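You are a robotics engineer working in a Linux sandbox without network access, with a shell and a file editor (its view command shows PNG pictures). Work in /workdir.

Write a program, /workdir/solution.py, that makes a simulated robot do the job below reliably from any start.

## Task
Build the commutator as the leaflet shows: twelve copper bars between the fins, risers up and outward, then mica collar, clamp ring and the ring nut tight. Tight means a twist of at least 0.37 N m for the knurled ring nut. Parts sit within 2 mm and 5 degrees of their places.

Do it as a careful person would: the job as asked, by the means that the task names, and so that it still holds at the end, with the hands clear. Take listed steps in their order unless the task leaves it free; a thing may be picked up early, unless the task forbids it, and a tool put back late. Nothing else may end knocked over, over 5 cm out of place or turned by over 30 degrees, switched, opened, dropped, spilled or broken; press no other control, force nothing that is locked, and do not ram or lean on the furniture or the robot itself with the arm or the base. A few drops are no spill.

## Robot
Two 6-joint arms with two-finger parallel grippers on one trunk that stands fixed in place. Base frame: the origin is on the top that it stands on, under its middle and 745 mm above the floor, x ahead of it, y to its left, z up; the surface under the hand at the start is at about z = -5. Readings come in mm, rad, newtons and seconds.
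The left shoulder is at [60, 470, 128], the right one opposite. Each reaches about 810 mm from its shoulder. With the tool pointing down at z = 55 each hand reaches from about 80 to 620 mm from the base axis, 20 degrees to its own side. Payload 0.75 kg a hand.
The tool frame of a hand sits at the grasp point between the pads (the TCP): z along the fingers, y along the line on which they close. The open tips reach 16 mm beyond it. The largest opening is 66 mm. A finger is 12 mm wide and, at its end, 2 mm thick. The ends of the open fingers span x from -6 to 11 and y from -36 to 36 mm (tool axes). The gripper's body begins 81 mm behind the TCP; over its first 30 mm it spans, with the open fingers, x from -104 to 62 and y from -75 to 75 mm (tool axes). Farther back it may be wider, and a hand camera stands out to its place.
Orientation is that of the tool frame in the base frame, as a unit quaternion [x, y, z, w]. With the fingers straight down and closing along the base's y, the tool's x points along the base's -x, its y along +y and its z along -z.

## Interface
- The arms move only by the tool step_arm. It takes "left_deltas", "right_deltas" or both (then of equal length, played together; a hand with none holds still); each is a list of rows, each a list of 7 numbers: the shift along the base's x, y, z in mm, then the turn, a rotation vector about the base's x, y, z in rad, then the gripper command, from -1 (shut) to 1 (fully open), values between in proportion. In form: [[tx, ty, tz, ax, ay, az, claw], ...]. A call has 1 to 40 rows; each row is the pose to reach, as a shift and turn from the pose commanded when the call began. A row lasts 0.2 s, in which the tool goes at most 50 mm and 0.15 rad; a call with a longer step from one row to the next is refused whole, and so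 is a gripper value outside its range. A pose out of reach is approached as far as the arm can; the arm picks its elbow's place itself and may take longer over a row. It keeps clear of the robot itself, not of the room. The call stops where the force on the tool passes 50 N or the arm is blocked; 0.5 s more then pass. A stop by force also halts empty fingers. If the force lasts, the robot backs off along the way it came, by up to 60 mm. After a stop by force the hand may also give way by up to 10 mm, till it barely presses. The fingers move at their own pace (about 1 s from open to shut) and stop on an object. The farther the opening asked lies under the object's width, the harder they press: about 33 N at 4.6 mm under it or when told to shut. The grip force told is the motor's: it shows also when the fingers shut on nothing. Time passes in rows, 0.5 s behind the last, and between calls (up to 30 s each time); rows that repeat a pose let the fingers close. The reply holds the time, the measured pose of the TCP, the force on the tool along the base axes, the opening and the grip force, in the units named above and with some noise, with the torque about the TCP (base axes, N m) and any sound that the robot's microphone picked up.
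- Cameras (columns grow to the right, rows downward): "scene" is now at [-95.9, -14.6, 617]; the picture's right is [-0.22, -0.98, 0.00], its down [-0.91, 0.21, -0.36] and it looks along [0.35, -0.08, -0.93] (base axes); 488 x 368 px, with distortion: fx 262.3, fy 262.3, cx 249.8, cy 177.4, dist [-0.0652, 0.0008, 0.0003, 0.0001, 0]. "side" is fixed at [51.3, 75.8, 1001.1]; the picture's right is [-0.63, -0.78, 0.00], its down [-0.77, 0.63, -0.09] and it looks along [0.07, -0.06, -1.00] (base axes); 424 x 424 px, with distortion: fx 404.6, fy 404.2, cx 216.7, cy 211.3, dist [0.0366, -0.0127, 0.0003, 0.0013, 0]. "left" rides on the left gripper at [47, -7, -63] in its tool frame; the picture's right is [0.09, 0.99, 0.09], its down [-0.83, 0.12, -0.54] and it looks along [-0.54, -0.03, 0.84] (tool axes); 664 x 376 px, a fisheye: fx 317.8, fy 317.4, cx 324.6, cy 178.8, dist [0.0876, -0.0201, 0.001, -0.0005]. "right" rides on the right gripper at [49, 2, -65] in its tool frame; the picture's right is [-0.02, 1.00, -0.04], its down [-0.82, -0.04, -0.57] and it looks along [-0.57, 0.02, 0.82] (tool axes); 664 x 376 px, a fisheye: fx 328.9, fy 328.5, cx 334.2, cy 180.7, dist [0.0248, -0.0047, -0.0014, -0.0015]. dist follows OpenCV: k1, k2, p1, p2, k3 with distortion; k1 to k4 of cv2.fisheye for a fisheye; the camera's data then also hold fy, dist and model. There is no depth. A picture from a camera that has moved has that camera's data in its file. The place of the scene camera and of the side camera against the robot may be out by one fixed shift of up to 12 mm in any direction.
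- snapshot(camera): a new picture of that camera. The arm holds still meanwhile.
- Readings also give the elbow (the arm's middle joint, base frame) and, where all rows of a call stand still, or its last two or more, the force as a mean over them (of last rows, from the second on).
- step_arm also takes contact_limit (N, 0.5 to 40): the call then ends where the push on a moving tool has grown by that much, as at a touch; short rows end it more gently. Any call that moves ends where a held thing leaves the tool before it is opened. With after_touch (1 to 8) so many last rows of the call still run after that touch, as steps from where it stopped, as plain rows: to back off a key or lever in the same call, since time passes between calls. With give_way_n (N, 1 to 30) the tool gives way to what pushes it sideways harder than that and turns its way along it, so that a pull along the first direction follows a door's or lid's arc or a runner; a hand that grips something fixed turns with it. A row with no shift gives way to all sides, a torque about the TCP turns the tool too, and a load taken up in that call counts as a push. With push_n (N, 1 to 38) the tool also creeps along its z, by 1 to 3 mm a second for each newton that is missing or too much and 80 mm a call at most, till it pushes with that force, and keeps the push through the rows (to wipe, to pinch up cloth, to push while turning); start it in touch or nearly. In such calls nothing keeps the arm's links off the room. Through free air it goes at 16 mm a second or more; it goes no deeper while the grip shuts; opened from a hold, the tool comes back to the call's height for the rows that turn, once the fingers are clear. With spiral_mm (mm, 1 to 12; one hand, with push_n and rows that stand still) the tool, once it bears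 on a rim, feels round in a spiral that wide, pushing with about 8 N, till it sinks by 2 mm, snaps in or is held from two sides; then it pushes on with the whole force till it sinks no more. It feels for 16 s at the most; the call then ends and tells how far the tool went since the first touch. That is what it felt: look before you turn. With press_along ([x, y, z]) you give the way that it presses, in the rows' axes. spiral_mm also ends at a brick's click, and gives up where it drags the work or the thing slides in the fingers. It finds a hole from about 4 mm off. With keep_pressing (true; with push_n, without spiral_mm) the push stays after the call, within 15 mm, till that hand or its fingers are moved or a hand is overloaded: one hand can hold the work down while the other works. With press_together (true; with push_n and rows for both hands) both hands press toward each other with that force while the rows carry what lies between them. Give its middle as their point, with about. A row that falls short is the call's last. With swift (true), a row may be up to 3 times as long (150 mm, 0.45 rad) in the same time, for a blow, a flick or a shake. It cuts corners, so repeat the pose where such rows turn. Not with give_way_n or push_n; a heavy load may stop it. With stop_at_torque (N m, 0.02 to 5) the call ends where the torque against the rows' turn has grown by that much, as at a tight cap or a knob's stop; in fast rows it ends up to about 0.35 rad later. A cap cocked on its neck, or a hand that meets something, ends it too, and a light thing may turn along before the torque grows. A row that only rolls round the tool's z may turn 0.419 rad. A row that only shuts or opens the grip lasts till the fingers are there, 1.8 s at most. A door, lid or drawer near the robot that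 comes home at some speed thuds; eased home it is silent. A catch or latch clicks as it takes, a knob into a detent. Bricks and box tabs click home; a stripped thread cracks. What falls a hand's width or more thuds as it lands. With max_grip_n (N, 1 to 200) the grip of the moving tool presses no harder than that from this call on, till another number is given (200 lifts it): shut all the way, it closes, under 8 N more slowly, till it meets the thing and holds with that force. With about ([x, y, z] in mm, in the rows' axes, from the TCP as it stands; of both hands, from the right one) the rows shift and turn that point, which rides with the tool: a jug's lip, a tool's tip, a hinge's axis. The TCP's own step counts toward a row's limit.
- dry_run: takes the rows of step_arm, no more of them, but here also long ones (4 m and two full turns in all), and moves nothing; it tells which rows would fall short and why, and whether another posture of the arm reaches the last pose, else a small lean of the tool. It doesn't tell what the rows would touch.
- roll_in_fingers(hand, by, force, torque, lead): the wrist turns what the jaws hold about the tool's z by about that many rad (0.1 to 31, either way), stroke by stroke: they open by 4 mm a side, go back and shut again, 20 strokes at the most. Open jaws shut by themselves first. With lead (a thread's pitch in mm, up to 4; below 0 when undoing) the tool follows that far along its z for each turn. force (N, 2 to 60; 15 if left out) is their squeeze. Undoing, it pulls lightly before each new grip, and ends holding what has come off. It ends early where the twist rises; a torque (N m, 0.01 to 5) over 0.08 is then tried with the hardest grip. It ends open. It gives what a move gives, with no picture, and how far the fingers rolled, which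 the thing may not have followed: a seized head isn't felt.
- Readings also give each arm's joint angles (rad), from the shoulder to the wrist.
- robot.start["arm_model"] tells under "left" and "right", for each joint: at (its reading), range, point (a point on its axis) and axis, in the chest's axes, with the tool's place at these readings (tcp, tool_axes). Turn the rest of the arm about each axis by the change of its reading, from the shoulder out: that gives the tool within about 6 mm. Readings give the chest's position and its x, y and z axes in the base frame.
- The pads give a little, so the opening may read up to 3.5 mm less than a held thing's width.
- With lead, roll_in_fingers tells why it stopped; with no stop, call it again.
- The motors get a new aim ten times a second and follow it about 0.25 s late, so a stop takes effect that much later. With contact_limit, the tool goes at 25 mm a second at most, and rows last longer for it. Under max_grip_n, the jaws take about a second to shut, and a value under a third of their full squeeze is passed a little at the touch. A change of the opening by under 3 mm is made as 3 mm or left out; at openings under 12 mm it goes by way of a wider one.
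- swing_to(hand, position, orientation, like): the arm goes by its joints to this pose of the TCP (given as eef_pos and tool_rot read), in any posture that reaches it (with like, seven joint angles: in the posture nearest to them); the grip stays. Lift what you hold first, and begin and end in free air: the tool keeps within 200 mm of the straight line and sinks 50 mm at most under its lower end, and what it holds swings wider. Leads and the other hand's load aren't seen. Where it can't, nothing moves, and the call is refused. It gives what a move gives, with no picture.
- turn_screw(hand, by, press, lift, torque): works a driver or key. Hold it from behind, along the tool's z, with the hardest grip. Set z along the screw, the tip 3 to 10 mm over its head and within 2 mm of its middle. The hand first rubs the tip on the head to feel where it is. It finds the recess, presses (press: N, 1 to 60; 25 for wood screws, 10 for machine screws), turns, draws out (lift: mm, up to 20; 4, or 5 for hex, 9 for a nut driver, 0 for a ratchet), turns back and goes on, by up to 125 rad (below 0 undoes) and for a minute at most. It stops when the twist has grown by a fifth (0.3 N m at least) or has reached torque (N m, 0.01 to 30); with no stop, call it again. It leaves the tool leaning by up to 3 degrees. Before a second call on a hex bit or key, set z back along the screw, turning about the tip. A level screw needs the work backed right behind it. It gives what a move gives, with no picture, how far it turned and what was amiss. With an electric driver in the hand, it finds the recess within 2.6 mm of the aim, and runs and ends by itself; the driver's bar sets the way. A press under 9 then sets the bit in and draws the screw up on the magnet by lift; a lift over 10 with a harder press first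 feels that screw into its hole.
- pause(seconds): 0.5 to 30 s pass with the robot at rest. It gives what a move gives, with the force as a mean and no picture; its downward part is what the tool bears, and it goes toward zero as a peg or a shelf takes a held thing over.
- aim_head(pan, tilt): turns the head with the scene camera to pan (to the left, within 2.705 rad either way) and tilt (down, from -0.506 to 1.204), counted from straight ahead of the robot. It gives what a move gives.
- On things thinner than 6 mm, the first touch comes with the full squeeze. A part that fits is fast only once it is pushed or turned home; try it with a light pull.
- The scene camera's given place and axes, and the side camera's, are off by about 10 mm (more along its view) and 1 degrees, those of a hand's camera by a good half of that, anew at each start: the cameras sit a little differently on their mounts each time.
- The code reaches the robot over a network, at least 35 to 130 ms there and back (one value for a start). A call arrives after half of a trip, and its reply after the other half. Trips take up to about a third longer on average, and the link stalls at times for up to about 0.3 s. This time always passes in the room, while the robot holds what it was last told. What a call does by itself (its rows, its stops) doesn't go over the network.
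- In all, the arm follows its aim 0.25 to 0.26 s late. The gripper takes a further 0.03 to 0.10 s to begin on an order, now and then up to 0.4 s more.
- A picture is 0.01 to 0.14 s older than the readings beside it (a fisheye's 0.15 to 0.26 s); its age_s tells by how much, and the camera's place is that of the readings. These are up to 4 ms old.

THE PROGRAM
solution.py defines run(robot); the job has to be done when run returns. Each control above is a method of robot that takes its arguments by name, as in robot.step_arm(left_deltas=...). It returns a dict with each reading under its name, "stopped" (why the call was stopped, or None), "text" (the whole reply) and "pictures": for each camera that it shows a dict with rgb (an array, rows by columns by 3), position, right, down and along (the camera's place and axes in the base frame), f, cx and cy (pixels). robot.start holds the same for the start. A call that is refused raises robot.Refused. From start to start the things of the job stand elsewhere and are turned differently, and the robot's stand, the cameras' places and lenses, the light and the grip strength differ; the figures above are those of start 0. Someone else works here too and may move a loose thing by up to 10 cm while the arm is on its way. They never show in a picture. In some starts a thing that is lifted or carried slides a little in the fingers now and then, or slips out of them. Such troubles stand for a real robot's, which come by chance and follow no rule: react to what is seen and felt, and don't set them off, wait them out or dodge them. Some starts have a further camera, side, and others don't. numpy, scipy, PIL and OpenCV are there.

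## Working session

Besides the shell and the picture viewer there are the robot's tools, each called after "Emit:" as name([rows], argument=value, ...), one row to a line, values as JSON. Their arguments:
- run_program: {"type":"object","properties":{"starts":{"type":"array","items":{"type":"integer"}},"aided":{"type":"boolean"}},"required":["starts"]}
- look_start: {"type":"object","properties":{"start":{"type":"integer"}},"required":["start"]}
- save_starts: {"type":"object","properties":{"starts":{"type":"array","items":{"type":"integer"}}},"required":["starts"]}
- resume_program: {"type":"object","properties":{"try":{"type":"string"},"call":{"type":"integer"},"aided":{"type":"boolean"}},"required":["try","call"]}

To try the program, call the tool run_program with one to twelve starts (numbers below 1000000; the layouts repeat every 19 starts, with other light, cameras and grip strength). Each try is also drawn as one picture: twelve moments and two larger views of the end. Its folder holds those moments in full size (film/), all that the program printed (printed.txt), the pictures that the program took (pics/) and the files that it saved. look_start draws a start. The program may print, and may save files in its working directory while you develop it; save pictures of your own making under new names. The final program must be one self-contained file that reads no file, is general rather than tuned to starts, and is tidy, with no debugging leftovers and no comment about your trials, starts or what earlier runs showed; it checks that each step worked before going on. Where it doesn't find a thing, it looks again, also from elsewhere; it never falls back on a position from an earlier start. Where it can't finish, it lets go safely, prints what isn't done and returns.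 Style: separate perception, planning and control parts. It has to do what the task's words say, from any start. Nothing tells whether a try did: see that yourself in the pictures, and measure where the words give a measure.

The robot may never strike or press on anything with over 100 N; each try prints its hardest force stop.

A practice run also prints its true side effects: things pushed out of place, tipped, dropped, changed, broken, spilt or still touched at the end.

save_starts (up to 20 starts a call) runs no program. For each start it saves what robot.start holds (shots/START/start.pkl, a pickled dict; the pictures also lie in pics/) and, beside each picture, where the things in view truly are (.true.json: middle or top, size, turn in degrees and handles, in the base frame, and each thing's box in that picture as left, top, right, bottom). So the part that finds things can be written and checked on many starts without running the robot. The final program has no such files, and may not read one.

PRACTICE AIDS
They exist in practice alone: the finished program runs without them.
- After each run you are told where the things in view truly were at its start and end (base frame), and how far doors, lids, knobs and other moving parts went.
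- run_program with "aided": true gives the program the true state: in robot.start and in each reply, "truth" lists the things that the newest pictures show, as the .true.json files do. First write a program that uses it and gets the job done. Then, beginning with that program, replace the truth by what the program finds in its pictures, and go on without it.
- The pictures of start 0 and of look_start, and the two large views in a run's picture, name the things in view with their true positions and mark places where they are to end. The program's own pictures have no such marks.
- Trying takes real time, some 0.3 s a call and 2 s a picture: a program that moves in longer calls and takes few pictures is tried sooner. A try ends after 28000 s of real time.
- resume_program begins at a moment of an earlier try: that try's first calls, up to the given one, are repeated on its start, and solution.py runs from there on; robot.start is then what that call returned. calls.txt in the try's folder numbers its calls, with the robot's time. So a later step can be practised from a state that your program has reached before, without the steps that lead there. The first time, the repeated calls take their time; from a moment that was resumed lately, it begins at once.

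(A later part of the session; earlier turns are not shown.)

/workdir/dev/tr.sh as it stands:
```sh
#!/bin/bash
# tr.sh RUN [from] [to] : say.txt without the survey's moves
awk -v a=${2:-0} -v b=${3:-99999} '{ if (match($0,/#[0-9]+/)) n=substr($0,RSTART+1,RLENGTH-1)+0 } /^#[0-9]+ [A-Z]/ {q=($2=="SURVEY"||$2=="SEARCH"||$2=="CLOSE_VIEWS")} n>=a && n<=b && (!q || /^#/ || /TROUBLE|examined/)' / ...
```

Emit:
run_program(starts=[2013,2014,2015,2016,2017,2018,2019,31001,31002,31003,31004,31005])

```text
start 2013: the program ran to its end; ended at 1190 s after 518 calls; force stops 0; side effects: none; picture: runs/030_start2013/film.png
truly, at the start (base frame, mm): copper bar middle [269.0, 242.0, 21.0], turned -17.0 degrees; copper bar middle [257.0, 201.0, 21.0], turned -25.0 degrees; copper bar middle [244.0, 158.0, 21.0], turned -17.0 degrees; copper bar middle [335.0, 223.0, 21.0], turned -17.0 degrees; copper bar middle [322.0, 180.0, 21.0], turned -29.0 degrees; copper bar middle [310.0, 138.0, 21.0], turned -17.0 degrees; copper bar middle [178.0, -162.0, 21.0], turned -29.0 degrees; copper bar middle [157.0, -200.0, 21.0], turned -24.0 degrees; copper bar middle [136.0, -239.0, 21.0], turned -29.0 degrees; copper bar middle [238.0, -195.0, 21.0], turned -29.0 degrees; copper bar middle [217.0, -233.0, 21.0], turned -27.0 degrees; copper bar middle [196.0, -272.0, 21.0], turned -29.0 degrees; mica collar middle [412.0, 108.0, 0.0], turned -76.0 degrees; steel clamp ring middle [400.0, -151.0, 2.0], turned -90.0 degrees; knurled ring nut middle [390.0, -247.0, -3.0], turned -152.0 degrees; pocket block middle [285.0, 192.0, -1.0], turned -107.0 degrees
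truly, at the end (base frame, mm): copper bar middle [266.0, 55.0, 38.0], turned 110.0 degrees; copper bar middle [239.0, 22.0, 38.0], turned 171.0 degrees; copper bar middle [247.0, 42.0, 38.0], turned 141.0 degrees; copper bar middle [320.0, 31.0, 38.0], turned 21.0 degrees; copper bar middle [308.0, 49.0, 38.0], turned 52.0 degrees; copper bar middle [288.0, 57.0, 38.0], turned 81.0 degrees; copper bar middle [254.0, -18.0, 38.0], turned -129.0 degrees; copper bar middle [323.0, 9.0, 38.0], turned -9.0 degrees; copper bar middle [241.0, 0.0, 38.0], turned -159.0 degrees; copper bar middle [314.0, -11.0, 38.0], turned -39.0 degrees; copper bar middle [296.0, -24.0, 38.0], turned -69.0 degrees; copper bar middle [274.0, -27.0, 38.0], turned -99.0 degrees; mica collar middle [281.0, 15.0, 59.0], turned -41.0 degrees; steel clamp ring middle [281.0, 16.0, 63.0], turned -10.0 degrees; knurled ring nut middle [281.0, 16.0, 81.0], turned 109.0 degrees; pocket block middle [284.0, 192.0, -1.0], turned -107.0 degrees
twist 0.65
Done: twelve bars, the collar and the clamp ring are fitted, and the ring nut is tight.
cpu 72 MB 240

start 2014: the program ran to its end; ended at 1109 s after 497 calls; force stops 0; side effects: none; picture: runs/030_start2014/film.png
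truly, at the start (base frame, mm): copper bar middle [51.0, 187.0, 24.0], turned 44.0 degrees; copper bar middle [87.0, 162.0, 24.0], turned 56.0 degrees; copper bar middle [122.0, 138.0, 24.0], turned 56.0 degrees; copper bar middle [89.0, 241.0, 24.0], turned 56.0 degrees; copper bar middle [124.0, 217.0, 24.0], turned 59.0 degrees; copper bar middle [160.0, 193.0, 24.0], turned 66.0 degrees; copper bar middle [168.0, -170.0, 24.0], turned -1.0 degrees; copper bar middle [168.0, -213.0, 24.0], turned -1.0 degrees; copper bar middle [168.0, -256.0, 24.0], turned -1.0 degrees; copper bar middle [235.0, -171.0, 24.0], turned -1.0 degrees; copper bar middle [234.0, -214.0, 24.0], turned -1.0 degrees; copper bar middle [234.0, -256.0, 24.0], turned -1.0 degrees; mica collar middle [278.0, 192.0, 4.0], turned -59.0 degrees; steel clamp ring middle [351.0, -14.0, 6.0], turned -88.0 degrees; knurled ring nut middle [295.0, -321.0, 1.0], turned 23.0 degrees; leaflet middle [515.0, 111.0, 136.0], turned -75.0 degrees
truly, at the end (base frame, mm): copper bar middle [188.0, -9.0, 41.0], turned -165.0 degrees; copper bar middle [189.0, 12.0, 41.0], turned 165.0 degrees; copper bar middle [200.0, 31.0, 41.0], turned 135.0 degrees; copper bar middle [218.0, 41.0, 41.0], turned 105.0 degrees; copper bar middle [239.0, 41.0, 41.0], turned 75.0 degrees; copper bar middle [258.0, 30.0, 41.0], turned 45.0 degrees; copper bar middle [199.0, -27.0, 41.0], turned -135.0 degrees; copper bar middle [218.0, -38.0, 41.0], turned -105.0 degrees; copper bar middle [239.0, -39.0, 41.0], turned -76.0 degrees; copper bar middle [257.0, -28.0, 41.0], turned -46.0 degrees; copper bar middle [268.0, 12.0, 41.0], turned 14.0 degrees; copper bar middle [268.0, -10.0, 41.0], turned -15.0 degrees;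 mica collar middle [229.0, 1.0, 61.0], turned -90.0 degrees; steel clamp ring middle [229.0, 2.0, 65.0], turned -96.0 degrees; knurled ring nut middle [228.0, 1.0, 82.0], turned 19.0 degrees; pocket block middle [196.0, -213.0, 3.0], turned -91.0 degrees
twist 0.51
Done: twelve bars, the collar and the clamp ring are fitted, and the ring nut is tight.
cpu 63 MB 237

start 2015: the program ran to its end; ended at 1285 s after 566 calls; force stops 0; side effects: none; picture: runs/030_start2015/film.png
truly, at the start (base frame, mm): copper bar middle [115.0, 215.0, 21.0], turned 14.0 degrees; copper bar middle [125.0, 172.0, 21.0], turned 14.0 degrees; copper bar middle [136.0, 130.0, 21.0], turned 2.0 degrees; copper bar middle [181.0, 231.0, 21.0], turned 14.0 degrees; copper bar middle [192.0, 189.0, 21.0], turned 18.0 degrees; copper bar middle [202.0, 147.0, 21.0], turned 2.0 degrees; copper bar middle [158.0, -153.0, 21.0], turned -7.0 degrees; copper bar middle [144.0, -194.0, 21.0], turned -12.0 degrees; copper bar middle [130.0, -236.0, 21.0], turned -19.0 degrees; copper bar middle [223.0, -175.0, 21.0], turned -19.0 degrees; copper bar middle [209.0, -216.0, 21.0], turned -19.0 degrees; copper bar middle [194.0, -258.0, 21.0], turned -28.0 degrees; mica collar middle [307.0, 101.0, 1.0], turned -89.0 degrees; steel clamp ring middle [312.0, -186.0, 3.0], turned -110.0 degrees; knurled ring nut middle [402.0, -323.0, -3.0], turned -82.0 degrees; leaflet middle [518.0, -31.0, 132.0], turned -87.0 degrees
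truly, at the end (base frame, mm): copper bar middle [235.0, 8.0, 39.0], turned 89.0 degrees; copper bar middle [214.0, 2.0, 39.0], turned 119.0 degrees; copper bar middle [199.0, -13.0, 39.0], turned 149.0 degrees; copper bar middle [272.0, -13.0, 39.0], turned 30.0 degrees; copper bar middle [277.0, -34.0, 39.0], turned -1.0 degrees; copper bar middle [256.0, 2.0, 39.0], turned 60.0 degrees; copper bar middle [199.0, -55.0, 39.0], turned -150.0 degrees; copper bar middle [214.0, -70.0, 39.0], turned -120.0 degrees; copper bar middle [193.0, -34.0, 39.0], turned -179.0 degrees; copper bar middle [256.0, -71.0, 39.0], turned -60.0 degrees; copper bar middle [272.0, -55.0, 39.0], turned -30.0 degrees; copper bar middle [235.0, -76.0, 39.0], turned -89.0 degrees; mica collar middle [236.0, -34.0, 59.0], turned -112.0 degrees; steel clamp ring middle [236.0, -33.0, 63.0], turned -136.0 degrees; knurled ring nut middle [235.0, -34.0, 81.0], turned 126.0 degrees; pocket block middle [171.0, -203.0, 0.0], turned -109.0 degrees
trouble #398 a clamp ring is not where it was seen
twist 0.64
Done: twelve bars, the collar and the clamp ring are fitted, and the ring nut is tight.
cpu 94 MB 239

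start 2016: the program ran to its end; ended at 1117 s after 484 calls; force stops 0; side effects: none; picture: runs/030_start2016/film.png
truly, at the start (base frame, mm): copper bar middle [200.0, 192.0, 28.0], turned 24.0 degrees; copper bar middle [218.0, 151.0, 28.0], turned 24.0 degrees; copper bar middle [236.0, 111.0, 28.0], turned 24.0 degrees; copper bar middle [263.0, 219.0, 28.0], turned 24.0 degrees; copper bar middle [281.0, 179.0, 28.0], turned 24.0 degrees; copper bar middle [299.0, 138.0, 28.0], turned 24.0 degrees; copper bar middle [116.0, -166.0, 28.0], turned -5.0 degrees; copper bar middle [117.0, -211.0, 28.0], turned 1.0 degrees; copper bar middle [117.0, -255.0, 28.0], turned 1.0 degrees; copper bar middle [185.0, -166.0, 28.0], turned 1.0 degrees; copper bar middle [185.0, -210.0, 28.0], turned 1.0 degrees; copper bar middle [186.0, -254.0, 28.0], turned 1.0 degrees; mica collar middle [383.0, 86.0, 7.0], turned -117.0 degrees; steel clamp ring middle [326.0, -191.0, 9.0], turned -85.0 degrees; knurled ring nut middle [262.0, -315.0, 4.0], turned -88.0 degrees; leaflet middle [549.0, -112.0, 127.0], turned -111.0 degrees
truly, at the end (base frame, mm): copper bar middle [222.0, -42.0, 46.0], turned 166.0 degrees; copper bar middle [232.0, -23.0, 46.0], turned 136.0 degrees; copper bar middle [251.0, -11.0, 46.0], turned 106.0 degrees; copper bar middle [273.0, -11.0, 46.0], turned 76.0 degrees; copper bar middle [292.0, -21.0, 46.0], turned 47.0 degrees; copper bar middle [303.0, -40.0, 46.0], turned 17.0 degrees; copper bar middle [222.0, -64.0, 46.0], turned -164.0 degrees; copper bar middle [234.0, -83.0, 46.0], turned -133.0 degrees; copper bar middle [274.0, -92.0, 46.0], turned -74.0 degrees; copper bar middle [252.0, -94.0,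 46.0], turned -104.0 degrees; copper bar middle [304.0, -62.0, 46.0], turned -14.0 degrees; copper bar middle [293.0, -82.0, 46.0], turned -44.0 degrees; mica collar middle [263.0, -52.0, 66.0], turned 116.0 degrees; steel clamp ring middle [264.0, -51.0, 70.0], turned -99.0 degrees; knurled ring nut middle [263.0, -52.0, 88.0], turned -136.0 degrees; pocket block middle [244.0, 163.0, 6.0], turned -66.0 degrees
twist 0.67
Done: twelve bars, the collar and the clamp ring are fitted, and the ring nut is tight.
cpu 63 MB 241

start 2017: the program ran to its end; ended at 1095 s after 479 calls; force stops 0; side effects: none; picture: runs/030_start2017/film.png
truly, at the start (base frame, mm): copper bar middle [147.0, 221.0, 26.0], turned -4.0 degrees; copper bar middle [144.0, 177.0, 26.0], turned -4.0 degrees; copper bar middle [141.0, 132.0, 26.0], turned -4.0 degrees; copper bar middle [216.0, 217.0, 26.0], turned -4.0 degrees; copper bar middle [213.0, 172.0, 26.0], turned -4.0 degrees; copper bar middle [211.0, 128.0, 26.0], turned -4.0 degrees; copper bar middle [69.0, -161.0, 26.0], turned 15.0 degrees; copper bar middle [81.0, -204.0, 26.0], turned 15.0 degrees; copper bar middle [93.0, -247.0, 26.0], turned 15.0 degrees; copper bar middle [136.0, -143.0, 26.0], turned 15.0 degrees; copper bar middle [148.0, -186.0, 26.0], turned 15.0 degrees; copper bar middle [159.0, -229.0, 26.0], turned 15.0 degrees; mica collar middle [259.0, -259.0, 5.0], turned -134.0 degrees; steel clamp ring middle [276.0, -145.0, 7.0], turned -108.0 degrees; knurled ring nut middle [326.0, 240.0, 2.0], turned -92.0 degrees; leaflet middle [506.0, 34.0, 137.0], turned -93.0 degrees
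truly, at the end (base frame, mm): copper bar middle [208.0, 62.0, 44.0], turned 83.0 degrees; copper bar middle [186.0, 60.0, 44.0], turned 112.0 degrees; copper bar middle [169.0, 46.0, 44.0], turned 141.0 degrees; copper bar middle [242.0, 36.0, 44.0], turned 22.0 degrees; copper bar middle [245.0, 14.0, 44.0], turned -8.0 degrees; copper bar middle [229.0, 53.0, 44.0], turned 52.0 degrees; copper bar middle [163.0, 4.0, 44.0], turned -158.0 degrees; copper bar middle [177.0, -14.0, 44.0], turned -127.0 degrees; copper bar middle [197.0, -23.0, 44.0], turned -97.0 degrees; copper bar middle [160.0, 26.0, 44.0], turned 172.0 degrees; copper bar middle [218.0, -20.0, 44.0], turned -68.0 degrees; copper bar middle [236.0, -7.0, 44.0], turned -38.0 degrees; mica collar middle [203.0, 20.0, 64.0], turned -97.0 degrees; steel clamp ring middle [203.0, 20.0, 68.0], turned -71.0 degrees; knurled ring nut middle [203.0, 20.0, 87.0], turned 43.0 degrees; pocket block middle [174.0, 175.0, 4.0], turned -94.0 degrees
twist 0.61
Done: twelve bars, the collar and the clamp ring are fitted, and the ring nut is tight.
cpu 63 MB 239

start 2018: the program ran to its end; ended at 1091 s after 499 calls; force stops 0; side effects: none; picture: runs/030_start2018/film.png
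truly, at the start (base frame, mm): copper bar middle [212.0, 131.0, 26.0], turned 16.0 degrees; copper bar middle [218.0, 89.0, 26.0], turned 7.0 degrees; copper bar middle [223.0, 47.0, 26.0], turned 13.0 degrees; copper bar middle [277.0, 139.0, 26.0], turned 7.0 degrees; copper bar middle [284.0, 96.0, 26.0], turned 8.0 degrees; copper bar middle [288.0, 55.0, 26.0], turned 7.0 degrees; copper bar middle [259.0, -152.0, 26.0], turned -12.0 degrees; copper bar middle [250.0, -193.0, 26.0], turned -12.0 degrees; copper bar middle [241.0, -234.0, 26.0], turned -12.0 degrees; copper bar middle [324.0, -165.0, 26.0], turned -12.0 degrees; copper bar middle [315.0, -207.0, 26.0], turned -12.0 degrees; copper bar middle [306.0, -248.0, 26.0], turned -12.0 degrees; mica collar middle [416.0, -224.0, 7.0], turned -101.0 degrees; steel clamp ring middle [403.0, 94.0, 9.0], turned -102.0 degrees; knurled ring nut middle [382.0, -355.0, 3.0], turned 127.0 degrees; pocket block middle [245.0, 92.0, 6.0], turned -83.0 degrees
truly, at the end (base frame, mm): copper bar middle [294.0, -11.0, 43.0], turned 115.0 degrees; copper bar middle [278.0, -24.0, 43.0], turned 145.0 degrees; copper bar middle [271.0, -44.0, 43.0], turned 176.0 degrees; copper bar middle [348.0, -30.0, 43.0], turned 27.0 degrees; copper bar middle [334.0, -13.0, 43.0], turned 57.0 degrees; copper bar middle [314.0, -7.0, 43.0], turned 87.0 degrees; copper bar middle [275.0, -65.0, 43.0], turned -153.0 degrees; copper bar middle [289.0, -81.0, 43.0], turned -123.0 degrees; copper bar middle [308.0, -88.0, 43.0], turned -94.0 degrees; copper bar middle [352.0, -50.0, 43.0], turned -4.0 degrees; copper bar middle [345.0, -70.0, 43.0], turned -34.0 degrees; copper bar middle [329.0, -84.0, 43.0], turned -64.0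 degrees; mica collar middle [311.0, -47.0, 63.0], turned 142.0 degrees; steel clamp ring middle [311.0, -47.0, 67.0], turned -83.0 degrees; knurled ring nut middle [311.0, -47.0, 84.0], turned 126.0 degrees; pocket block middle [278.0, -199.0, 6.0], turned -102.0 degrees
twist 0.43
Done: twelve bars, the collar and the clamp ring are fitted, and the ring nut is tight.
cpu 61 MB 239

start 2019: the program ran to its end; ended at 1078 s after 468 calls; force stops 0; side effects: none; picture: runs/030_start2019/film.png
truly, at the start (base frame, mm): copper bar middle [159.0, 187.0, 29.0], turned -14.0 degrees; copper bar middle [156.0, 142.0, 29.0], turned -3.0 degrees; copper bar middle [154.0, 97.0, 29.0], turned -3.0 degrees; copper bar middle [228.0, 183.0, 29.0], turned -2.0 degrees; copper bar middle [226.0, 138.0, 29.0], turned -3.0 degrees; copper bar middle [224.0, 94.0, 29.0], turned -3.0 degrees; copper bar middle [196.0, -203.0, 29.0], turned -3.0 degrees; copper bar middle [193.0, -247.0, 29.0], turned -3.0 degrees; copper bar middle [191.0, -291.0, 29.0], turned -14.0 degrees; copper bar middle [265.0, -207.0, 29.0], turned -3.0 degrees; copper bar middle [263.0, -252.0, 29.0], turned -3.0 degrees; copper bar middle [260.0, -296.0, 29.0], turned -3.0 degrees; mica collar middle [419.0, 152.0, 8.0], turned -71.0 degrees; steel clamp ring middle [391.0, -250.0, 10.0], turned -93.0 degrees; knurled ring nut middle [495.0, -300.0, 5.0], turned -62.0 degrees; pocket block middle [186.0, 140.0, 7.0], turned -93.0 degrees
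truly, at the end (base frame, mm): copper bar middle [276.0, -18.0, 47.0], turned 117.0 degrees; copper bar middle [259.0, -32.0, 47.0], turned 147.0 degrees; copper bar middle [252.0, -54.0, 47.0], turned 177.0 degrees; copper bar middle [334.0, -36.0, 47.0], turned 27.0 degrees; copper bar middle [318.0, -19.0, 47.0], turned 58.0 degrees; copper bar middle [297.0, -12.0, 47.0], turned 87.0 degrees; copper bar middle [257.0, -75.0, 47.0], turned -152.0 degrees; copper bar middle [271.0, -92.0, 47.0], turned -122.0 degrees; copper bar middle [293.0, -99.0, 47.0], turned -93.0 degrees; copper bar middle [314.0, -94.0, 47.0], turned -63.0 degrees; copper bar middle [338.0, -58.0, 47.0], turned -3.0 degrees; copper bar middle [331.0, -79.0, 47.0], turned -33.0 degrees; mica collar middle [295.0, -55.0, 68.0], turned -97.0 degrees; steel clamp ring middle [295.0, -54.0, 72.0], turned -119.0 degrees; knurled ring nut middle [295.0, -56.0, 90.0], turned 143.0 degrees; pocket block middle [222.0, -249.0, 7.0], turned -93.0 degrees
twist 0.62
Done: twelve bars, the collar and the clamp ring are fitted, and the ring nut is tight.
cpu 64 MB 238

start 31001: the program ran to its end; ended at 1294 s after 554 calls; force stops 0; side effects: none; picture: runs/030_start31001/film.png
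truly, at the start (base frame, mm): copper bar middle [247.0, 161.0, 23.0], turned -47.0 degrees; copper bar middle [216.0, 132.0, 23.0], turned -47.0 degrees; copper bar middle [184.0, 103.0, 23.0], turned -47.0 degrees; copper bar middle [292.0, 112.0, 23.0], turned -37.0 degrees; copper bar middle [261.0, 83.0, 23.0], turned -47.0 degrees; copper bar middle [230.0, 54.0, 23.0], turned -47.0 degrees; copper bar middle [181.0, -195.0, 23.0], turned 15.0 degrees; copper bar middle [192.0, -237.0, 23.0], turned 15.0 degrees; copper bar middle [203.0, -278.0, 23.0], turned 15.0 degrees; copper bar middle [245.0, -178.0, 23.0], turned 24.0 degrees; copper bar middle [256.0, -220.0, 23.0], turned 15.0 degrees; copper bar middle [267.0, -261.0, 23.0], turned 14.0 degrees; mica collar middle [335.0, -196.0, 3.0], turned -85.0 degrees; steel clamp ring middle [448.0, 29.0, 5.0], turned 6.0 degrees; knurled ring nut middle [281.0, -405.0, -1.0], turned -91.0 degrees; pocket block middle [219.0, -229.0, 2.0], turned -75.0 degrees
truly, at the end (base frame, mm): copper bar middle [308.0, -43.0, 40.0], turned 58.0 degrees; copper bar middle [267.0, -40.0, 40.0], turned 117.0 degrees; copper bar middle [244.0, -75.0, 40.0], turned 178.0 degrees; copper bar middle [323.0, -58.0, 40.0], turned 28.0 degrees; copper bar middle [287.0, -36.0, 40.0], turned 87.0 degrees; copper bar middle [251.0, -55.0, 40.0], turned 147.0 degrees; copper bar middle [249.0, -96.0, 40.0], turned -152.0 degrees; copper bar middle [264.0, -112.0, 40.0], turned -122.0 degrees; copper bar middle [327.0, -79.0, 40.0], turned -2.0 degrees; copper bar middle [284.0, -119.0, 40.0], turned -94.0 degrees; copper bar middle [304.0, -113.0, 40.0], turned -63.0 degrees; copper bar middle [320.0, -99.0, 40.0], turned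 -33.0 degrees; mica collar middle [286.0, -77.0, 60.0], turned -88.0 degrees; steel clamp ring middle [286.0, -78.0, 64.0], turned 34.0 degrees; knurled ring nut middle [286.0, -77.0, 81.0], turned -167.0 degrees; pocket block middle [219.0, -230.0, 2.0], turned -75.0 degrees
trouble #372 stopped in row 7 (left hand): the held thing left the tool; the commanded pose is now the 
twist 0.57
Done: twelve bars, the collar and the clamp ring are fitted, and the ring nut is tight.
cpu 105 MB 242

start 31002: the program ran to its end; ended at 1106 s after 493 calls; force stops 0; side effects: none; picture: runs/030_start31002/film.png
truly, at the start (base frame, mm): copper bar middle [-3.0, 201.0, 23.0], turned 19.0 degrees; copper bar middle [11.0, 160.0, 23.0], turned 28.0 degrees; copper bar middle [24.0, 121.0, 23.0], turned 6.0 degrees; copper bar middle [60.0, 222.0, 23.0], turned 19.0 degrees; copper bar middle [73.0, 182.0, 23.0], turned 30.0 degrees; copper bar middle [87.0, 142.0, 23.0], turned 19.0 degrees; copper bar middle [200.0, -149.0, 23.0], turned -8.0 degrees; copper bar middle [194.0, -191.0, 23.0], turned -8.0 degrees; copper bar middle [188.0, -233.0, 23.0], turned -8.0 degrees; copper bar middle [265.0, -158.0, 23.0], turned -8.0 degrees; copper bar middle [259.0, -200.0, 23.0], turned -8.0 degrees; copper bar middle [253.0, -242.0, 23.0], turned -8.0 degrees; mica collar middle [242.0, 239.0, 3.0], turned -133.0 degrees; steel clamp ring middle [370.0, -130.0, 5.0], turned -81.0 degrees; knurled ring nut middle [218.0, -334.0, 0.0], turned -93.0 degrees; leaflet middle [531.0, 49.0, 119.0], turned -80.0 degrees
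truly, at the end (base frame, mm): copper bar middle [193.0, 28.0, 40.0], turned 127.0 degrees; copper bar middle [177.0, -9.0, 40.0], turned -172.0 degrees; copper bar middle [180.0, 12.0, 40.0], turned 157.0 degrees; copper bar middle [234.0, 33.0, 40.0], turned 68.0 degrees; copper bar middle [250.0, 20.0, 40.0], turned 38.0 degrees; copper bar middle [213.0, 37.0, 40.0], turned 97.0 degrees; copper bar middle [202.0, -41.0, 40.0], turned -113.0 degrees; copper bar middle [223.0, -45.0, 40.0], turned -83.0 degrees; copper bar middle [186.0, -28.0, 40.0], turned -143.0 degrees; copper bar middle [258.0, 1.0, 40.0], turned 7.0 degrees; copper bar middle [256.0, -20.0, 40.0], turned -24.0 degrees; copper bar middle [243.0, -37.0, 40.0], turned -53.0 degrees; mica collar middle [218.0, -3.0, 60.0], turned -171.0 degrees; steel clamp ring middle [218.0, -3.0, 64.0], turned -96.0 degrees; knurled ring nut middle [218.0, -4.0, 81.0], turned 172.0 degrees; pocket block middle [221.0, -195.0, 2.0], turned -98.0 degrees
twist 0.71
Done: twelve bars, the collar and the clamp ring are fitted, and the ring nut is tight.
cpu 58 MB 238

start 31003: the program ran to its end; ended at 1203 s after 519 calls; force stops 0; side effects: none; picture: runs/030_start31003/film.png
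truly, at the start (base frame, mm): copper bar middle [98.0, 124.0, 21.0], turned -6.0 degrees; copper bar middle [93.0, 81.0, 21.0], turned -6.0 degrees; copper bar middle [89.0, 39.0, 21.0], turned -6.0 degrees; copper bar middle [164.0, 117.0, 21.0], turned -6.0 degrees; copper bar middle [160.0, 75.0, 21.0], turned -6.0 degrees; copper bar middle [156.0, 32.0, 21.0], turned -1.0 degrees; copper bar middle [148.0, -174.0, 21.0], turned -22.0 degrees; copper bar middle [137.0, -215.0, 21.0], turned -15.0 degrees; copper bar middle [126.0, -257.0, 21.0], turned -15.0 degrees; copper bar middle [212.0, -191.0, 21.0], turned -15.0 degrees; copper bar middle [201.0, -233.0, 21.0], turned -23.0 degrees; copper bar middle [190.0, -274.0, 21.0], turned -15.0 degrees; mica collar middle [317.0, -218.0, 1.0], turned -75.0 degrees; steel clamp ring middle [316.0, 196.0, 3.0], turned -165.0 degrees; knurled ring nut middle [231.0, -342.0, -3.0], turned -56.0 degrees; leaflet middle [511.0, 10.0, 120.0], turned -91.0 degrees
truly, at the end (base frame, mm): copper bar middle [285.0, -34.0, 38.0], turned 32.0 degrees; copper bar middle [228.0, -21.0, 38.0], turned 122.0 degrees; copper bar middle [292.0, -55.0, 38.0], turned 2.0 degrees; copper bar middle [270.0, -20.0, 38.0], turned 63.0 degrees; copper bar middle [249.0, -15.0, 38.0], turned 93.0 degrees; copper bar middle [214.0, -37.0, 38.0], turned 151.0 degrees; copper bar middle [216.0, -78.0, 38.0], turned -147.0 degrees; copper bar middle [231.0, -92.0, 38.0], turned -117.0 degrees; copper bar middle [209.0, -58.0, 38.0], turned -177.0 degrees; copper bar middle [252.0, -97.0, 38.0], turned -88.0 degrees; copper bar middle [272.0, -91.0, 38.0], turned -59.0 degrees; copper bar middle [287.0, -76.0, 38.0], turned -29.0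 degrees; mica collar middle [251.0, -57.0, 58.0], turned -51.0 degrees; steel clamp ring middle [250.0, -56.0, 62.0], turned 174.0 degrees; knurled ring nut middle [250.0, -56.0, 79.0], turned 52.0 degrees; pocket block middle [164.0, -223.0, 0.0], turned -105.0 degrees
twist 0.67
Done: twelve bars, the collar and the clamp ring are fitted, and the ring nut is tight.
cpu 64 MB 239

start 31004: the program ran to its end; ended at 1510 s after 639 calls; force stops 0; side effects: none; picture: runs/030_start31004/film.png
truly, at the start (base frame, mm): copper bar middle [144.0, 319.0, 31.0], turned 9.0 degrees; copper bar middle [152.0, 275.0, 31.0], turned 9.0 degrees; copper bar middle [159.0, 231.0, 31.0], turned -2.0 degrees; copper bar middle [213.0, 331.0, 31.0], turned 9.0 degrees; copper bar middle [221.0, 286.0, 31.0], turned 9.0 degrees; copper bar middle [228.0, 242.0, 31.0], turned 12.0 degrees; copper bar middle [236.0, -147.0, 31.0], turned -14.0 degrees; copper bar middle [225.0, -191.0, 31.0], turned -14.0 degrees; copper bar middle [214.0, -234.0, 31.0], turned -20.0 degrees; copper bar middle [304.0, -163.0, 31.0], turned -24.0 degrees; copper bar middle [292.0, -208.0, 31.0], turned -14.0 degrees; copper bar middle [281.0, -251.0, 31.0], turned -14.0 degrees; mica collar middle [316.0, 218.0, 10.0], turned -110.0 degrees; steel clamp ring middle [351.0, -91.0, 12.0], turned -98.0 degrees; knurled ring nut middle [380.0, -219.0, 6.0], turned -86.0 degrees; pocket block middle [181.0, 280.0, 9.0], turned -81.0 degrees
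truly, at the end (base frame, mm): copper bar middle [262.0, 90.0, 49.0], turned 99.0 degrees; copper bar middle [241.0, 81.0, 49.0], turned 129.0 degrees; copper bar middle [229.0, 63.0, 49.0], turned 160.0 degrees; copper bar middle [302.0, 75.0, 49.0], turned 40.0 degrees; copper bar middle [284.0, 88.0, 49.0], turned 69.0 degrees; copper bar middle [311.0, 55.0, 49.0], turned 9.0 degrees; copper bar middle [254.0, 7.0, 49.0], turned -110.0 degrees; copper bar middle [235.0, 20.0, 49.0], turned -139.0 degrees; copper bar middle [226.0, 41.0, 49.0], turned -170.0 degrees; copper bar middle [310.0, 33.0, 49.0], turned -20.0 degrees; copper bar middle [296.0, 15.0, 49.0], turned -50.0 degrees; copper bar middle [276.0, 5.0, 49.0], turned -81.0 degrees; mica collar middle [269.0, 48.0, 70.0], turned -101.0 degrees; steel clamp ring middle [270.0, 48.0, 74.0], turned -111.0 degrees; knurled ring nut middle [269.0, 48.0, 92.0], turned 67.0 degrees; pocket block middle [181.0, 280.0, 9.0], turned -81.0 degrees
trouble #212 a bar does not go into its slot
trouble #227 a copper bar is not where it was seen
twist 0.61
Done: twelve bars, the collar and the clamp ring are fitted, and the ring nut is tight.
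cpu 113 MB 248

start 31005: the program ran to its end; ended at 1379 s after 573 calls; force stops 0; side effects: none; picture: runs/030_start31005/film.png
truly, at the start (base frame, mm): copper bar middle [209.0, 205.0, 23.0], turned -5.0 degrees; copper bar middle [199.0, 165.0, 23.0], turned -14.0 degrees; copper bar middle [189.0, 124.0, 23.0], turned -14.0 degrees; copper bar middle [272.0, 189.0, 23.0], turned -14.0 degrees; copper bar middle [262.0, 149.0, 23.0], turned -14.0 degrees; copper bar middle [252.0, 109.0, 23.0], turned -14.0 degrees; copper bar middle [165.0, -195.0, 23.0], turned 48.0 degrees; copper bar middle [196.0, -223.0, 23.0], turned 48.0 degrees; copper bar middle [227.0, -251.0, 23.0], turned 48.0 degrees; copper bar middle [209.0, -147.0, 23.0], turned 48.0 degrees; copper bar middle [240.0, -175.0, 23.0], turned 48.0 degrees; copper bar middle [270.0, -202.0, 23.0], turned 36.0 degrees; mica collar middle [387.0, 143.0, 4.0], turned -104.0 degrees; steel clamp ring middle [397.0, -149.0, 6.0], turned -112.0 degrees; knurled ring nut middle [421.0, -246.0, 1.0], turned -76.0 degrees; pocket block middle [226.0, 158.0, 3.0], turned -104.0 degrees
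truly, at the end (base frame, mm): copper bar middle [278.0, 14.0, 40.0], turned 98.0 degrees; copper bar middle [259.0, 5.0, 40.0], turned 127.0 degrees; copper bar middle [246.0, -11.0, 40.0], turned 157.0 degrees; copper bar middle [315.0, -2.0, 40.0], turned 39.0 degrees; copper bar middle [323.0, -21.0, 40.0], turned 8.0 degrees; copper bar middle [298.0, 11.0, 40.0], turned 68.0 degrees; copper bar middle [243.0, -32.0, 40.0], turned -173.0 degrees; copper bar middle [268.0, -64.0, 40.0], turned -111.0 degrees; copper bar middle [308.0, -58.0, 40.0], turned -52.0 degrees; copper bar middle [251.0, -51.0, 40.0], turned -142.0 degrees; copper bar middle [289.0, -66.0, 40.0], turned -82.0 degrees; copper bar middle [320.0, -42.0, 40.0], turned -22.0 degrees; mica collar middle [283.0, -26.0, 59.0], turned 40.0 degrees; steel clamp ring middle [284.0, -25.0, 63.0], turned -149.0 degrees; knurled ring nut middle [283.0, -26.0, 80.0], turned -89.0 degrees; pocket block middle [214.0, -203.0, 3.0], turned -42.0 degrees
trouble #389 stopped in row 4 (right hand): the held thing left the tool; the commanded pose is now the
twist 0.66
Done: twelve bars, the collar and the clamp ring are fitted, and the ring nut is tight.
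cpu 99 MB 248
```

```bash
cd /workdir && dev/tr.sh 030_start31004 184 228 | cut -c1-150
```

```text
 #184 find 386 score 0.43 sight 146 [154.1 322.3 2.6 -0.4 -0. 9.6] vs exp [2.6 0.4 -0.8 -0.1 -0.4 -0.2]
 #185 l move [159.1 306.9 73.1] left [-0.8 -1.8 0.8 0. 0.1 -0.1] F [0.7, -1.0, 3.8] gap 36.0 
 #186 l move [159.1 306.9 73.1] left [0.2 0.2 0.2 0.1 -0.1 -0.2] F [-1.0, 4.4, -1.3] gap 36.0 
 #187 find 386 score 0.47 sight 143 [154.4 322. 4.3 -1. -0.6 9.8] vs exp [0.3 -0.3 1.7 0.5 -0.6 0.2]
 #188 l move [157.7 313.9 60.9] left [-0.2 -0.1 0.5 -0.1 0.2 0.2] F [1.1, -0.5, 3.9] gap 36.0 T
 #189 grip [0] gap 18.4 pad [156.5 322. 52.5]
 #190 l move [157.7 314. 82.4] left [-0.2 1.3 1.2 -0.1 -0. 0.1] F [-1.7, -0.2, -6.3] gap 18.4 
#190 INSERT_BAR 
 #192 l move [275.8 106. 137.1] left [0.1 1.1 0.6 0. -0. 0.2] F [-8.4, 7.9, -2.6] gap 18.4 
#192 SEE_HELD
 #193 find 494 score 0.60 sight 89 [268.6 100.5 80.7 -0.8 0.5 98.7] vs exp [-0.3 -0.3 0.3 -0.7 0.6 -0.5]
 #193 find 2007 score 0.48 sight 511 [276.8 49.1 21.4 0.1 -0.1 9.6] vs exp [-0.4 -0.6 -0. 0.1 0.1 0.1]
 #194 l move [276. 105.2 118.2] left [-0.1 -0.6 0.3 -0.1 0.1 0.1] F [1.6, -1.3, 1.4] gap 18.4 
 #195 l move [275.8 106.2 97.1] left [-0.1 0.9 -1.3 -0.5 0.2 0.] F [0.7, -1.6, 1.0] gap 18.4 T
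 #196 l move [277.6 95.3 97.1] left [0.1 -2.3 0.3 -0.9 0.1 0.1] F [-7.3, 11.4, -1.7] gap 18.4 T
 #197 l move [277.2 97.3 73.2] left [-0.4 -0.4 -7.1 0.3 0.2 0.2] F [-2.7, 4.8, 11.3] gap 18.4 T
 #198 l move [276.2 105.9 136.7] left [1.3 0.7 0.3 -0.3 -0.1 0.1] F [0.0, -0.3, -7.3] gap 18.4 
#198 SEE_HELD
 #199 find 494 score 0.62 sight 88 [266.9 101.5 80.9 0.2 -0.3 99.5] vs exp [-0. 0. 0.3 0.1 0. 0.2]
 #199 find 2007 score 0.50 sight 512 [277. 49.1 21.3 0.1 -0.1 9.5] vs exp [-0.2 -0.6 -0.1 0.1 0.1 0.]
 #200 l move [276.2 105.2 117.8] left [0.2 -0.3 -1.8 0.1 0.2 0.2] F [1.1, -1.4, 1.2] gap 18.4 
 #201 l move [276.2 105.2 117.8] left [-0.3 0.6 0. 0.1 0.1 -0.2] F [-2.2, 2.0, -0.6] gap 18.4 
 #202 l move [276. 106.1 96.7] left [0.1 -0.3 -0.3 0.1 -0.2 0.1] F [1.6, -2.2, 1.3] gap 18.4 T
 #203 l move [277.8 95.3 96.7] left [-0.3 -2.7 1.1 -0.5 -0.5 -0.1] F [-7.2, 11.2, -1.2] gap 18.4 T
 #204 l move [277.5 97.3 72.8] left [-0.2 -0.5 -7.4 0.6 0.1 0.] F [1.8, 0.4, 11.6] gap 18.4 T
 #205 l move [276.2 105.9 136.4] left [-0.2 0.2 -2.2 0.1 -0. 0.1] F [-2.1, 2.2, -6.0] gap 18.4 
#205 SEE_HELD
 #206 find 494 score 0.63 sight 90 [267.9 101.9 83.6 0.7 -0.1 99.2] vs exp [0.3 0.6 0.4 0.6 -0.3 -0.2]
 #206 find 2007 score 0.51 sight 509 [276.8 49.1 21.5 0.1 -0.1 9.6] vs exp [-0.3 -0.6 0. 0.1 0.1 0.1]
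 #207 l move [275.9 105.2 117.6] left [1.1 -0.3 1.8 0. -0. 0.1] F [1.9, -2.3, 1.3] gap 18.4 
 #208 l move [275.9 105.2 117.6] left [0.6 -0. 0.1 -0.2 -0.2 0.1] F [-8.1, 7.2, -2.3] gap 18.4 
 #209 l move [275.7 106.1 96.5] left [-0.8 -0.1 2.4 -0. 0.4 0.1] F [1.8, -3.4, 0.9] gap 18.4 T
 #210 l move [277.6 95.3 96.5] left [0.2 -2.6 1.5 -0.7 -0.1 -0.1] F [-8.3, 11.8, -1.7] gap 18.4 T
 #211 l move [277.2 97.3 72.6] left [0. -0.9 -6.7 0.6 0. 0.2] F [3.5, 0.4, 11.9] gap 18.4 T
 #212 l move [276.2 105.9 136.1] left [-0.6 0.9 0.9 -0.2 0. -0.3] F [0.1, 0.0, -6.7] gap 18.4 
TROUBLE a bar does not go into its slot
#212 FREE
#212 SET_DOWN
 #216 l move [394.1 133.5 72.3] left [-0.2 -1.1 1.5 -0. -0.3 0.1] F [-1.8, 2.2, 0.9] gap 18.4 
#216 SEE_HELD
 #217 find 494 score 0.67 sight 85 [399.8 141.3 13.3 0.2 0.1 -59.7] vs exp [-0.2 0. -2.5 0.1 -0.2 0.4]
 #218 l move [394.3 133.3 66.8] left [-0.2 -1.6 -3.7 0.1 -0. -0.3] F [-4.6, 7.7, 8.5] gap 18.4 
 #219 l move [394.3 133.3 66.8] left [-0.3 -1.5 -3.7 0.1 -0. -0.3] F [-4.1, 9.1, 11.0] gap 18.4 
 #220 l move [394.3 133.3 66.8] left [-0.3 -1.5 -3.8 0.1 -0. -0.3] F [-4.2, 9.2, 11.9] gap 18.4 
 #221 l move [394.3 133.3 47.8] left [-3.9 3.5 -23.1 1.2 1. 1.] F [-9.2, 16.8, 29.8] gap 18.4 T
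#221 RELEASE 
 #223 grip [30.] gap 30.3 pad [406.3 131.8 63.3]
 #224 l move [389. 123.4 90.3] left [-0.6 2.2 3.9 -0.2 0.2 0.1] F [0.7, 1.7, -5.1] gap 30.3 
#224 CHOOSE copper bar 
 plan left 6.67 [404.9 135.2 13.3 0. 0. -60.] lean 0 tilt 0 slant 0 width 19.2 35 roll 1.85 -> [269.7 94. 21.4 0. 0. 99.5] -1.21 slack 151.0
#224 TAKE 
 #226 l move [403.8 131.2 105.4] left [2. 1.5 1.9 0. -0. 0.1] F [0.0, 0.9, 0.7] gap 36.4 
 #227 find 386 score 0.20 sight 154 [418.1 133.3 5.1 -0.9 -0.7 -66.1] vs exp [8.3 10.4 -8.2 1.1 0.3 -6.1]
TROUBLE a copper bar is not where it was seen
#227 FREE
#227 RELEASE 
```

```bash
cd /workdir && for r in runs/02[789]_* runs/030_*; do n=$(grep -n "WRING" $r/say.txt | tail -1 | cut -d: -f1); [ -z "$n" ] && continue; s=${r##*start}; echo "L$((s%19)) $s w$(grep -c WRING $r/say.txt) $(sed -n "$n,\$p" $r/say.txt | grep roll | awk '{printf "%s ", $7; g=g" "$9; if(!f)f=$9; l=$9} END {print "| gap",f,l}')"; done | sort -V | cut -c1-130
```

```text
L0 114 w1 0.45 0.79 0.72 | gap 42.8 43.2
L0 2014 w1 0.0 0.46 0.65 0.71 0.68 0.63 0.64 0.64 0.61 | gap 43.8 43.6
L1 115 w1 0.15 0.61 0.75 0.8 | gap 43.7 43.7
L1 2015 w1 0.21 0.67 0.66 0.78 0.84 | gap 43.7 43.7
L2 116 w1 0.18 0.73 0.9 | gap 44.3 44.3
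L2 2016 w1 0.1 0.65 0.83 0.93 | gap 44.7 44.7
L3 117 w1 0.44 0.62 0.64 0.68 0.75 0.79 | gap 44.3 44.3
L3 2017 w1 0.23 0.58 0.65 0.69 0.79 0.83 | gap 44.3 44.2
L4 118 w1 0.41 0.44 0.51 0.59 0.62 0.65 0.61 0.59 0.54 | gap 43.2 43.6
L4 2018 w1 0.34 0.38 0.4 0.45 0.52 0.59 0.61 0.58 0.56 0.55 0.49 | gap 43.3 43.5
L5 119 w1 0.23 0.7 0.78 0.84 | gap 44.7 44.8
L5 2019 w1 -0.01 0.5 0.76 0.85 | gap 44.6 44.6
L6 101 w1 0.02 0.49 0.68 0.75 0.71 0.6 | gap 45.6 45.2
L6 120 w1 0.13 0.61 0.86 0.93 | gap 44.4 44.4
L6 2001 w1 0.16 0.69 0.92 0.94 | gap 45.8 45.8
L7 102 w1 -0.05 0.43 0.7 0.72 0.81 0.88 | gap 43.4 43.4
L7 121 w1 0.22 0.71 0.79 0.83 | gap 43.5 43.5
L7 2002 w1 0.21 0.59 0.64 0.74 0.76 | gap 43.8 43.8
L8 103 w1 0.18 0.64 0.7 0.79 0.85 | gap 45.8 45.8
L8 122 w1 0.14 0.7 0.93 1.04 | gap 44.5 44.5
L8 2003 w1 -0.06 0.45 0.95 1.02 | gap 45.6 45.6
L9 104 w1 0.18 0.71 0.83 0.79 | gap 42.5 42.5
L9 123 w1 0.26 0.66 0.84 0.96 | gap 42.3 42.3
L9 2004 w1 0.5 0.6 0.71 0.73 0.82 | gap 42.2 42.2
L10 105 w1 -0.01 0.47 0.75 0.76 | gap 46.0 46.4
L10 2005 w1 -0.22 0.18 0.7 0.91 0.91 | gap 44.9 45.1
L11 106 w1 0.01 0.46 0.77 0.83 | gap 43.7 43.5
L11 2006 w1 0.25 0.65 0.82 0.84 | gap 43.9 44.2
L12 107 w1 0.6 0.67 0.76 0.86 | gap 42.6 42.6
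L12 2007 w1 0.6 0.65 0.73 0.74 0.79 | gap 42.9 42.9
L12 31001 w1 0.63 0.67 0.75 0.86 | gap 42.6 42.6
L13 108 w1 0.16 0.54 0.61 0.66 0.72 0.74 0.78 | gap 42.2 42.2
L13 2008 w1 0.22 0.57 0.65 0.73 0.77 0.88 | gap 42.0 42.0
L13 31002 w1 0.25 0.7 0.88 0.91 | gap 42.1 42.1
L14 109 w1 0.24 0.77 0.9 | gap 43.2 43.2
L14 2009 w1 0.22 0.75 0.76 | gap 42.9 42.9
L14 31003 w1 0.31 0.64 0.83 0.87 | gap 42.7 42.7
L15 110 w1 0.24 0.71 0.72 0.67 0.69 0.63 0.53 | gap 45.9 45.1
L15 2010 w1 0.21 0.69 1.13 1.32 | gap 44.8 44.8
L15 31004 w1 -0.08 0.47 0.79 0.86 | gap 45.9 45.9
L16 111 w1 0.21 0.7 0.83 0.95 | gap 41.6 41.6
L16 2011 w1 -0.04 0.45 0.79 0.86 | gap 42.3 42.3
L16 31005 w1 0.04 0.42 0.81 0.95 | gap 41.6 41.6
L17 112 w1 -0.46 0.05 0.43 0.97 1.05 | gap 42.2 42.1
L17 2012 w1 -0.07 0.38 0.79 0.86 | gap 42.2 42.2
L18 113 w1 0.23 0.7 0.82 0.83 | gap 44.0 44.3
L18 2013 w1 0.44 0.82 0.82 | gap 44.4 44.4
```

```bash
cd /workdir && python dev/show.py 030_start31004 2 1 193p 199 217p 227; grep -n "INSERT_BAR" -A9 runs/030_start31004/say.txt | grep " T$" | sed -e 's/  */ /g' | awk 'NR%3==0' | cut -c1-150
```

```text
95- #94 l move [250.1 89.8 74.7] left [-0.6 -0.6 -2.5 0.3 0.2 -0.2] F [-2.5, 5.3, 4.8] gap 18.4 Tz 0.1 T
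148- #135 l move [333.4 56.8 99.4] left [ 1.3 0. -0.4 -0.1 0.1 0.1] F [0.2, -0.5, 2.9] gap 18.4 Tz 0.0 T
174- #154 l move [300.5 101.2 101.1] left [-0.7 0. 1.6 0.2 0.1 0.1] F [1.4, -3.6, 1.5] gap 18.4 Tz 0.06 T
201- #174 l move [324.1 81.5 98.9] left [-0.7 -0.2 0.3 -0. 0.1 0. ] F [1.4, -2.7, 2.1] gap 18.4 Tz -0.04 T
228- #195 l move [275.8 106.2 97.1] left [-0.1 0.9 -1.3 -0.5 0.2 0. ] F [0.7, -1.6, 1.0] gap 18.4 Tz 0.01 T
370- #345 l move [270.2 105.9 95.2] left [ 0.7 0.3 0.3 -0. -0.2 -0.1] F [1.4, -0.6, 1.7] gap 18.4 Tz 0.02 T
398- #368 r move [259.4 -4.6 98.1] left [-1.2 0.4 2.6 0.3 -0. -0. ] F [4.0, 9.6, -0.4] gap 18.4 Tz -0.08 T
424- #388 r move [234.5 11.1 98.3] left [-0.1 1.1 2.9 0.2 -0.1 -0.1] F [3.7, 7.3, -0.3] gap 18.4 Tz -0.09 T
450- #409 r move [287. -6.3 96.7] left [-0.1 -0.7 -0.9 0.1 0.3 -0.2] F [2.5, 6.1, 0.2] gap 18.4 Tz -0.05 T
478- #432 r move [220.4 37.9 97.5] left [ 0.5 0.2 -0.3 0. -0.2 -0. ] F [2.4, 6.2, 1.1] gap 18.4 Tz 0.09 T
507- #456 r move [305.8 14. 101.9] left [-2.1 1.7 -0.2 0.1 -0.1 0.2] F [-3.9, -10.7, -1.6] gap 18.4 Tz 0.08 T
```

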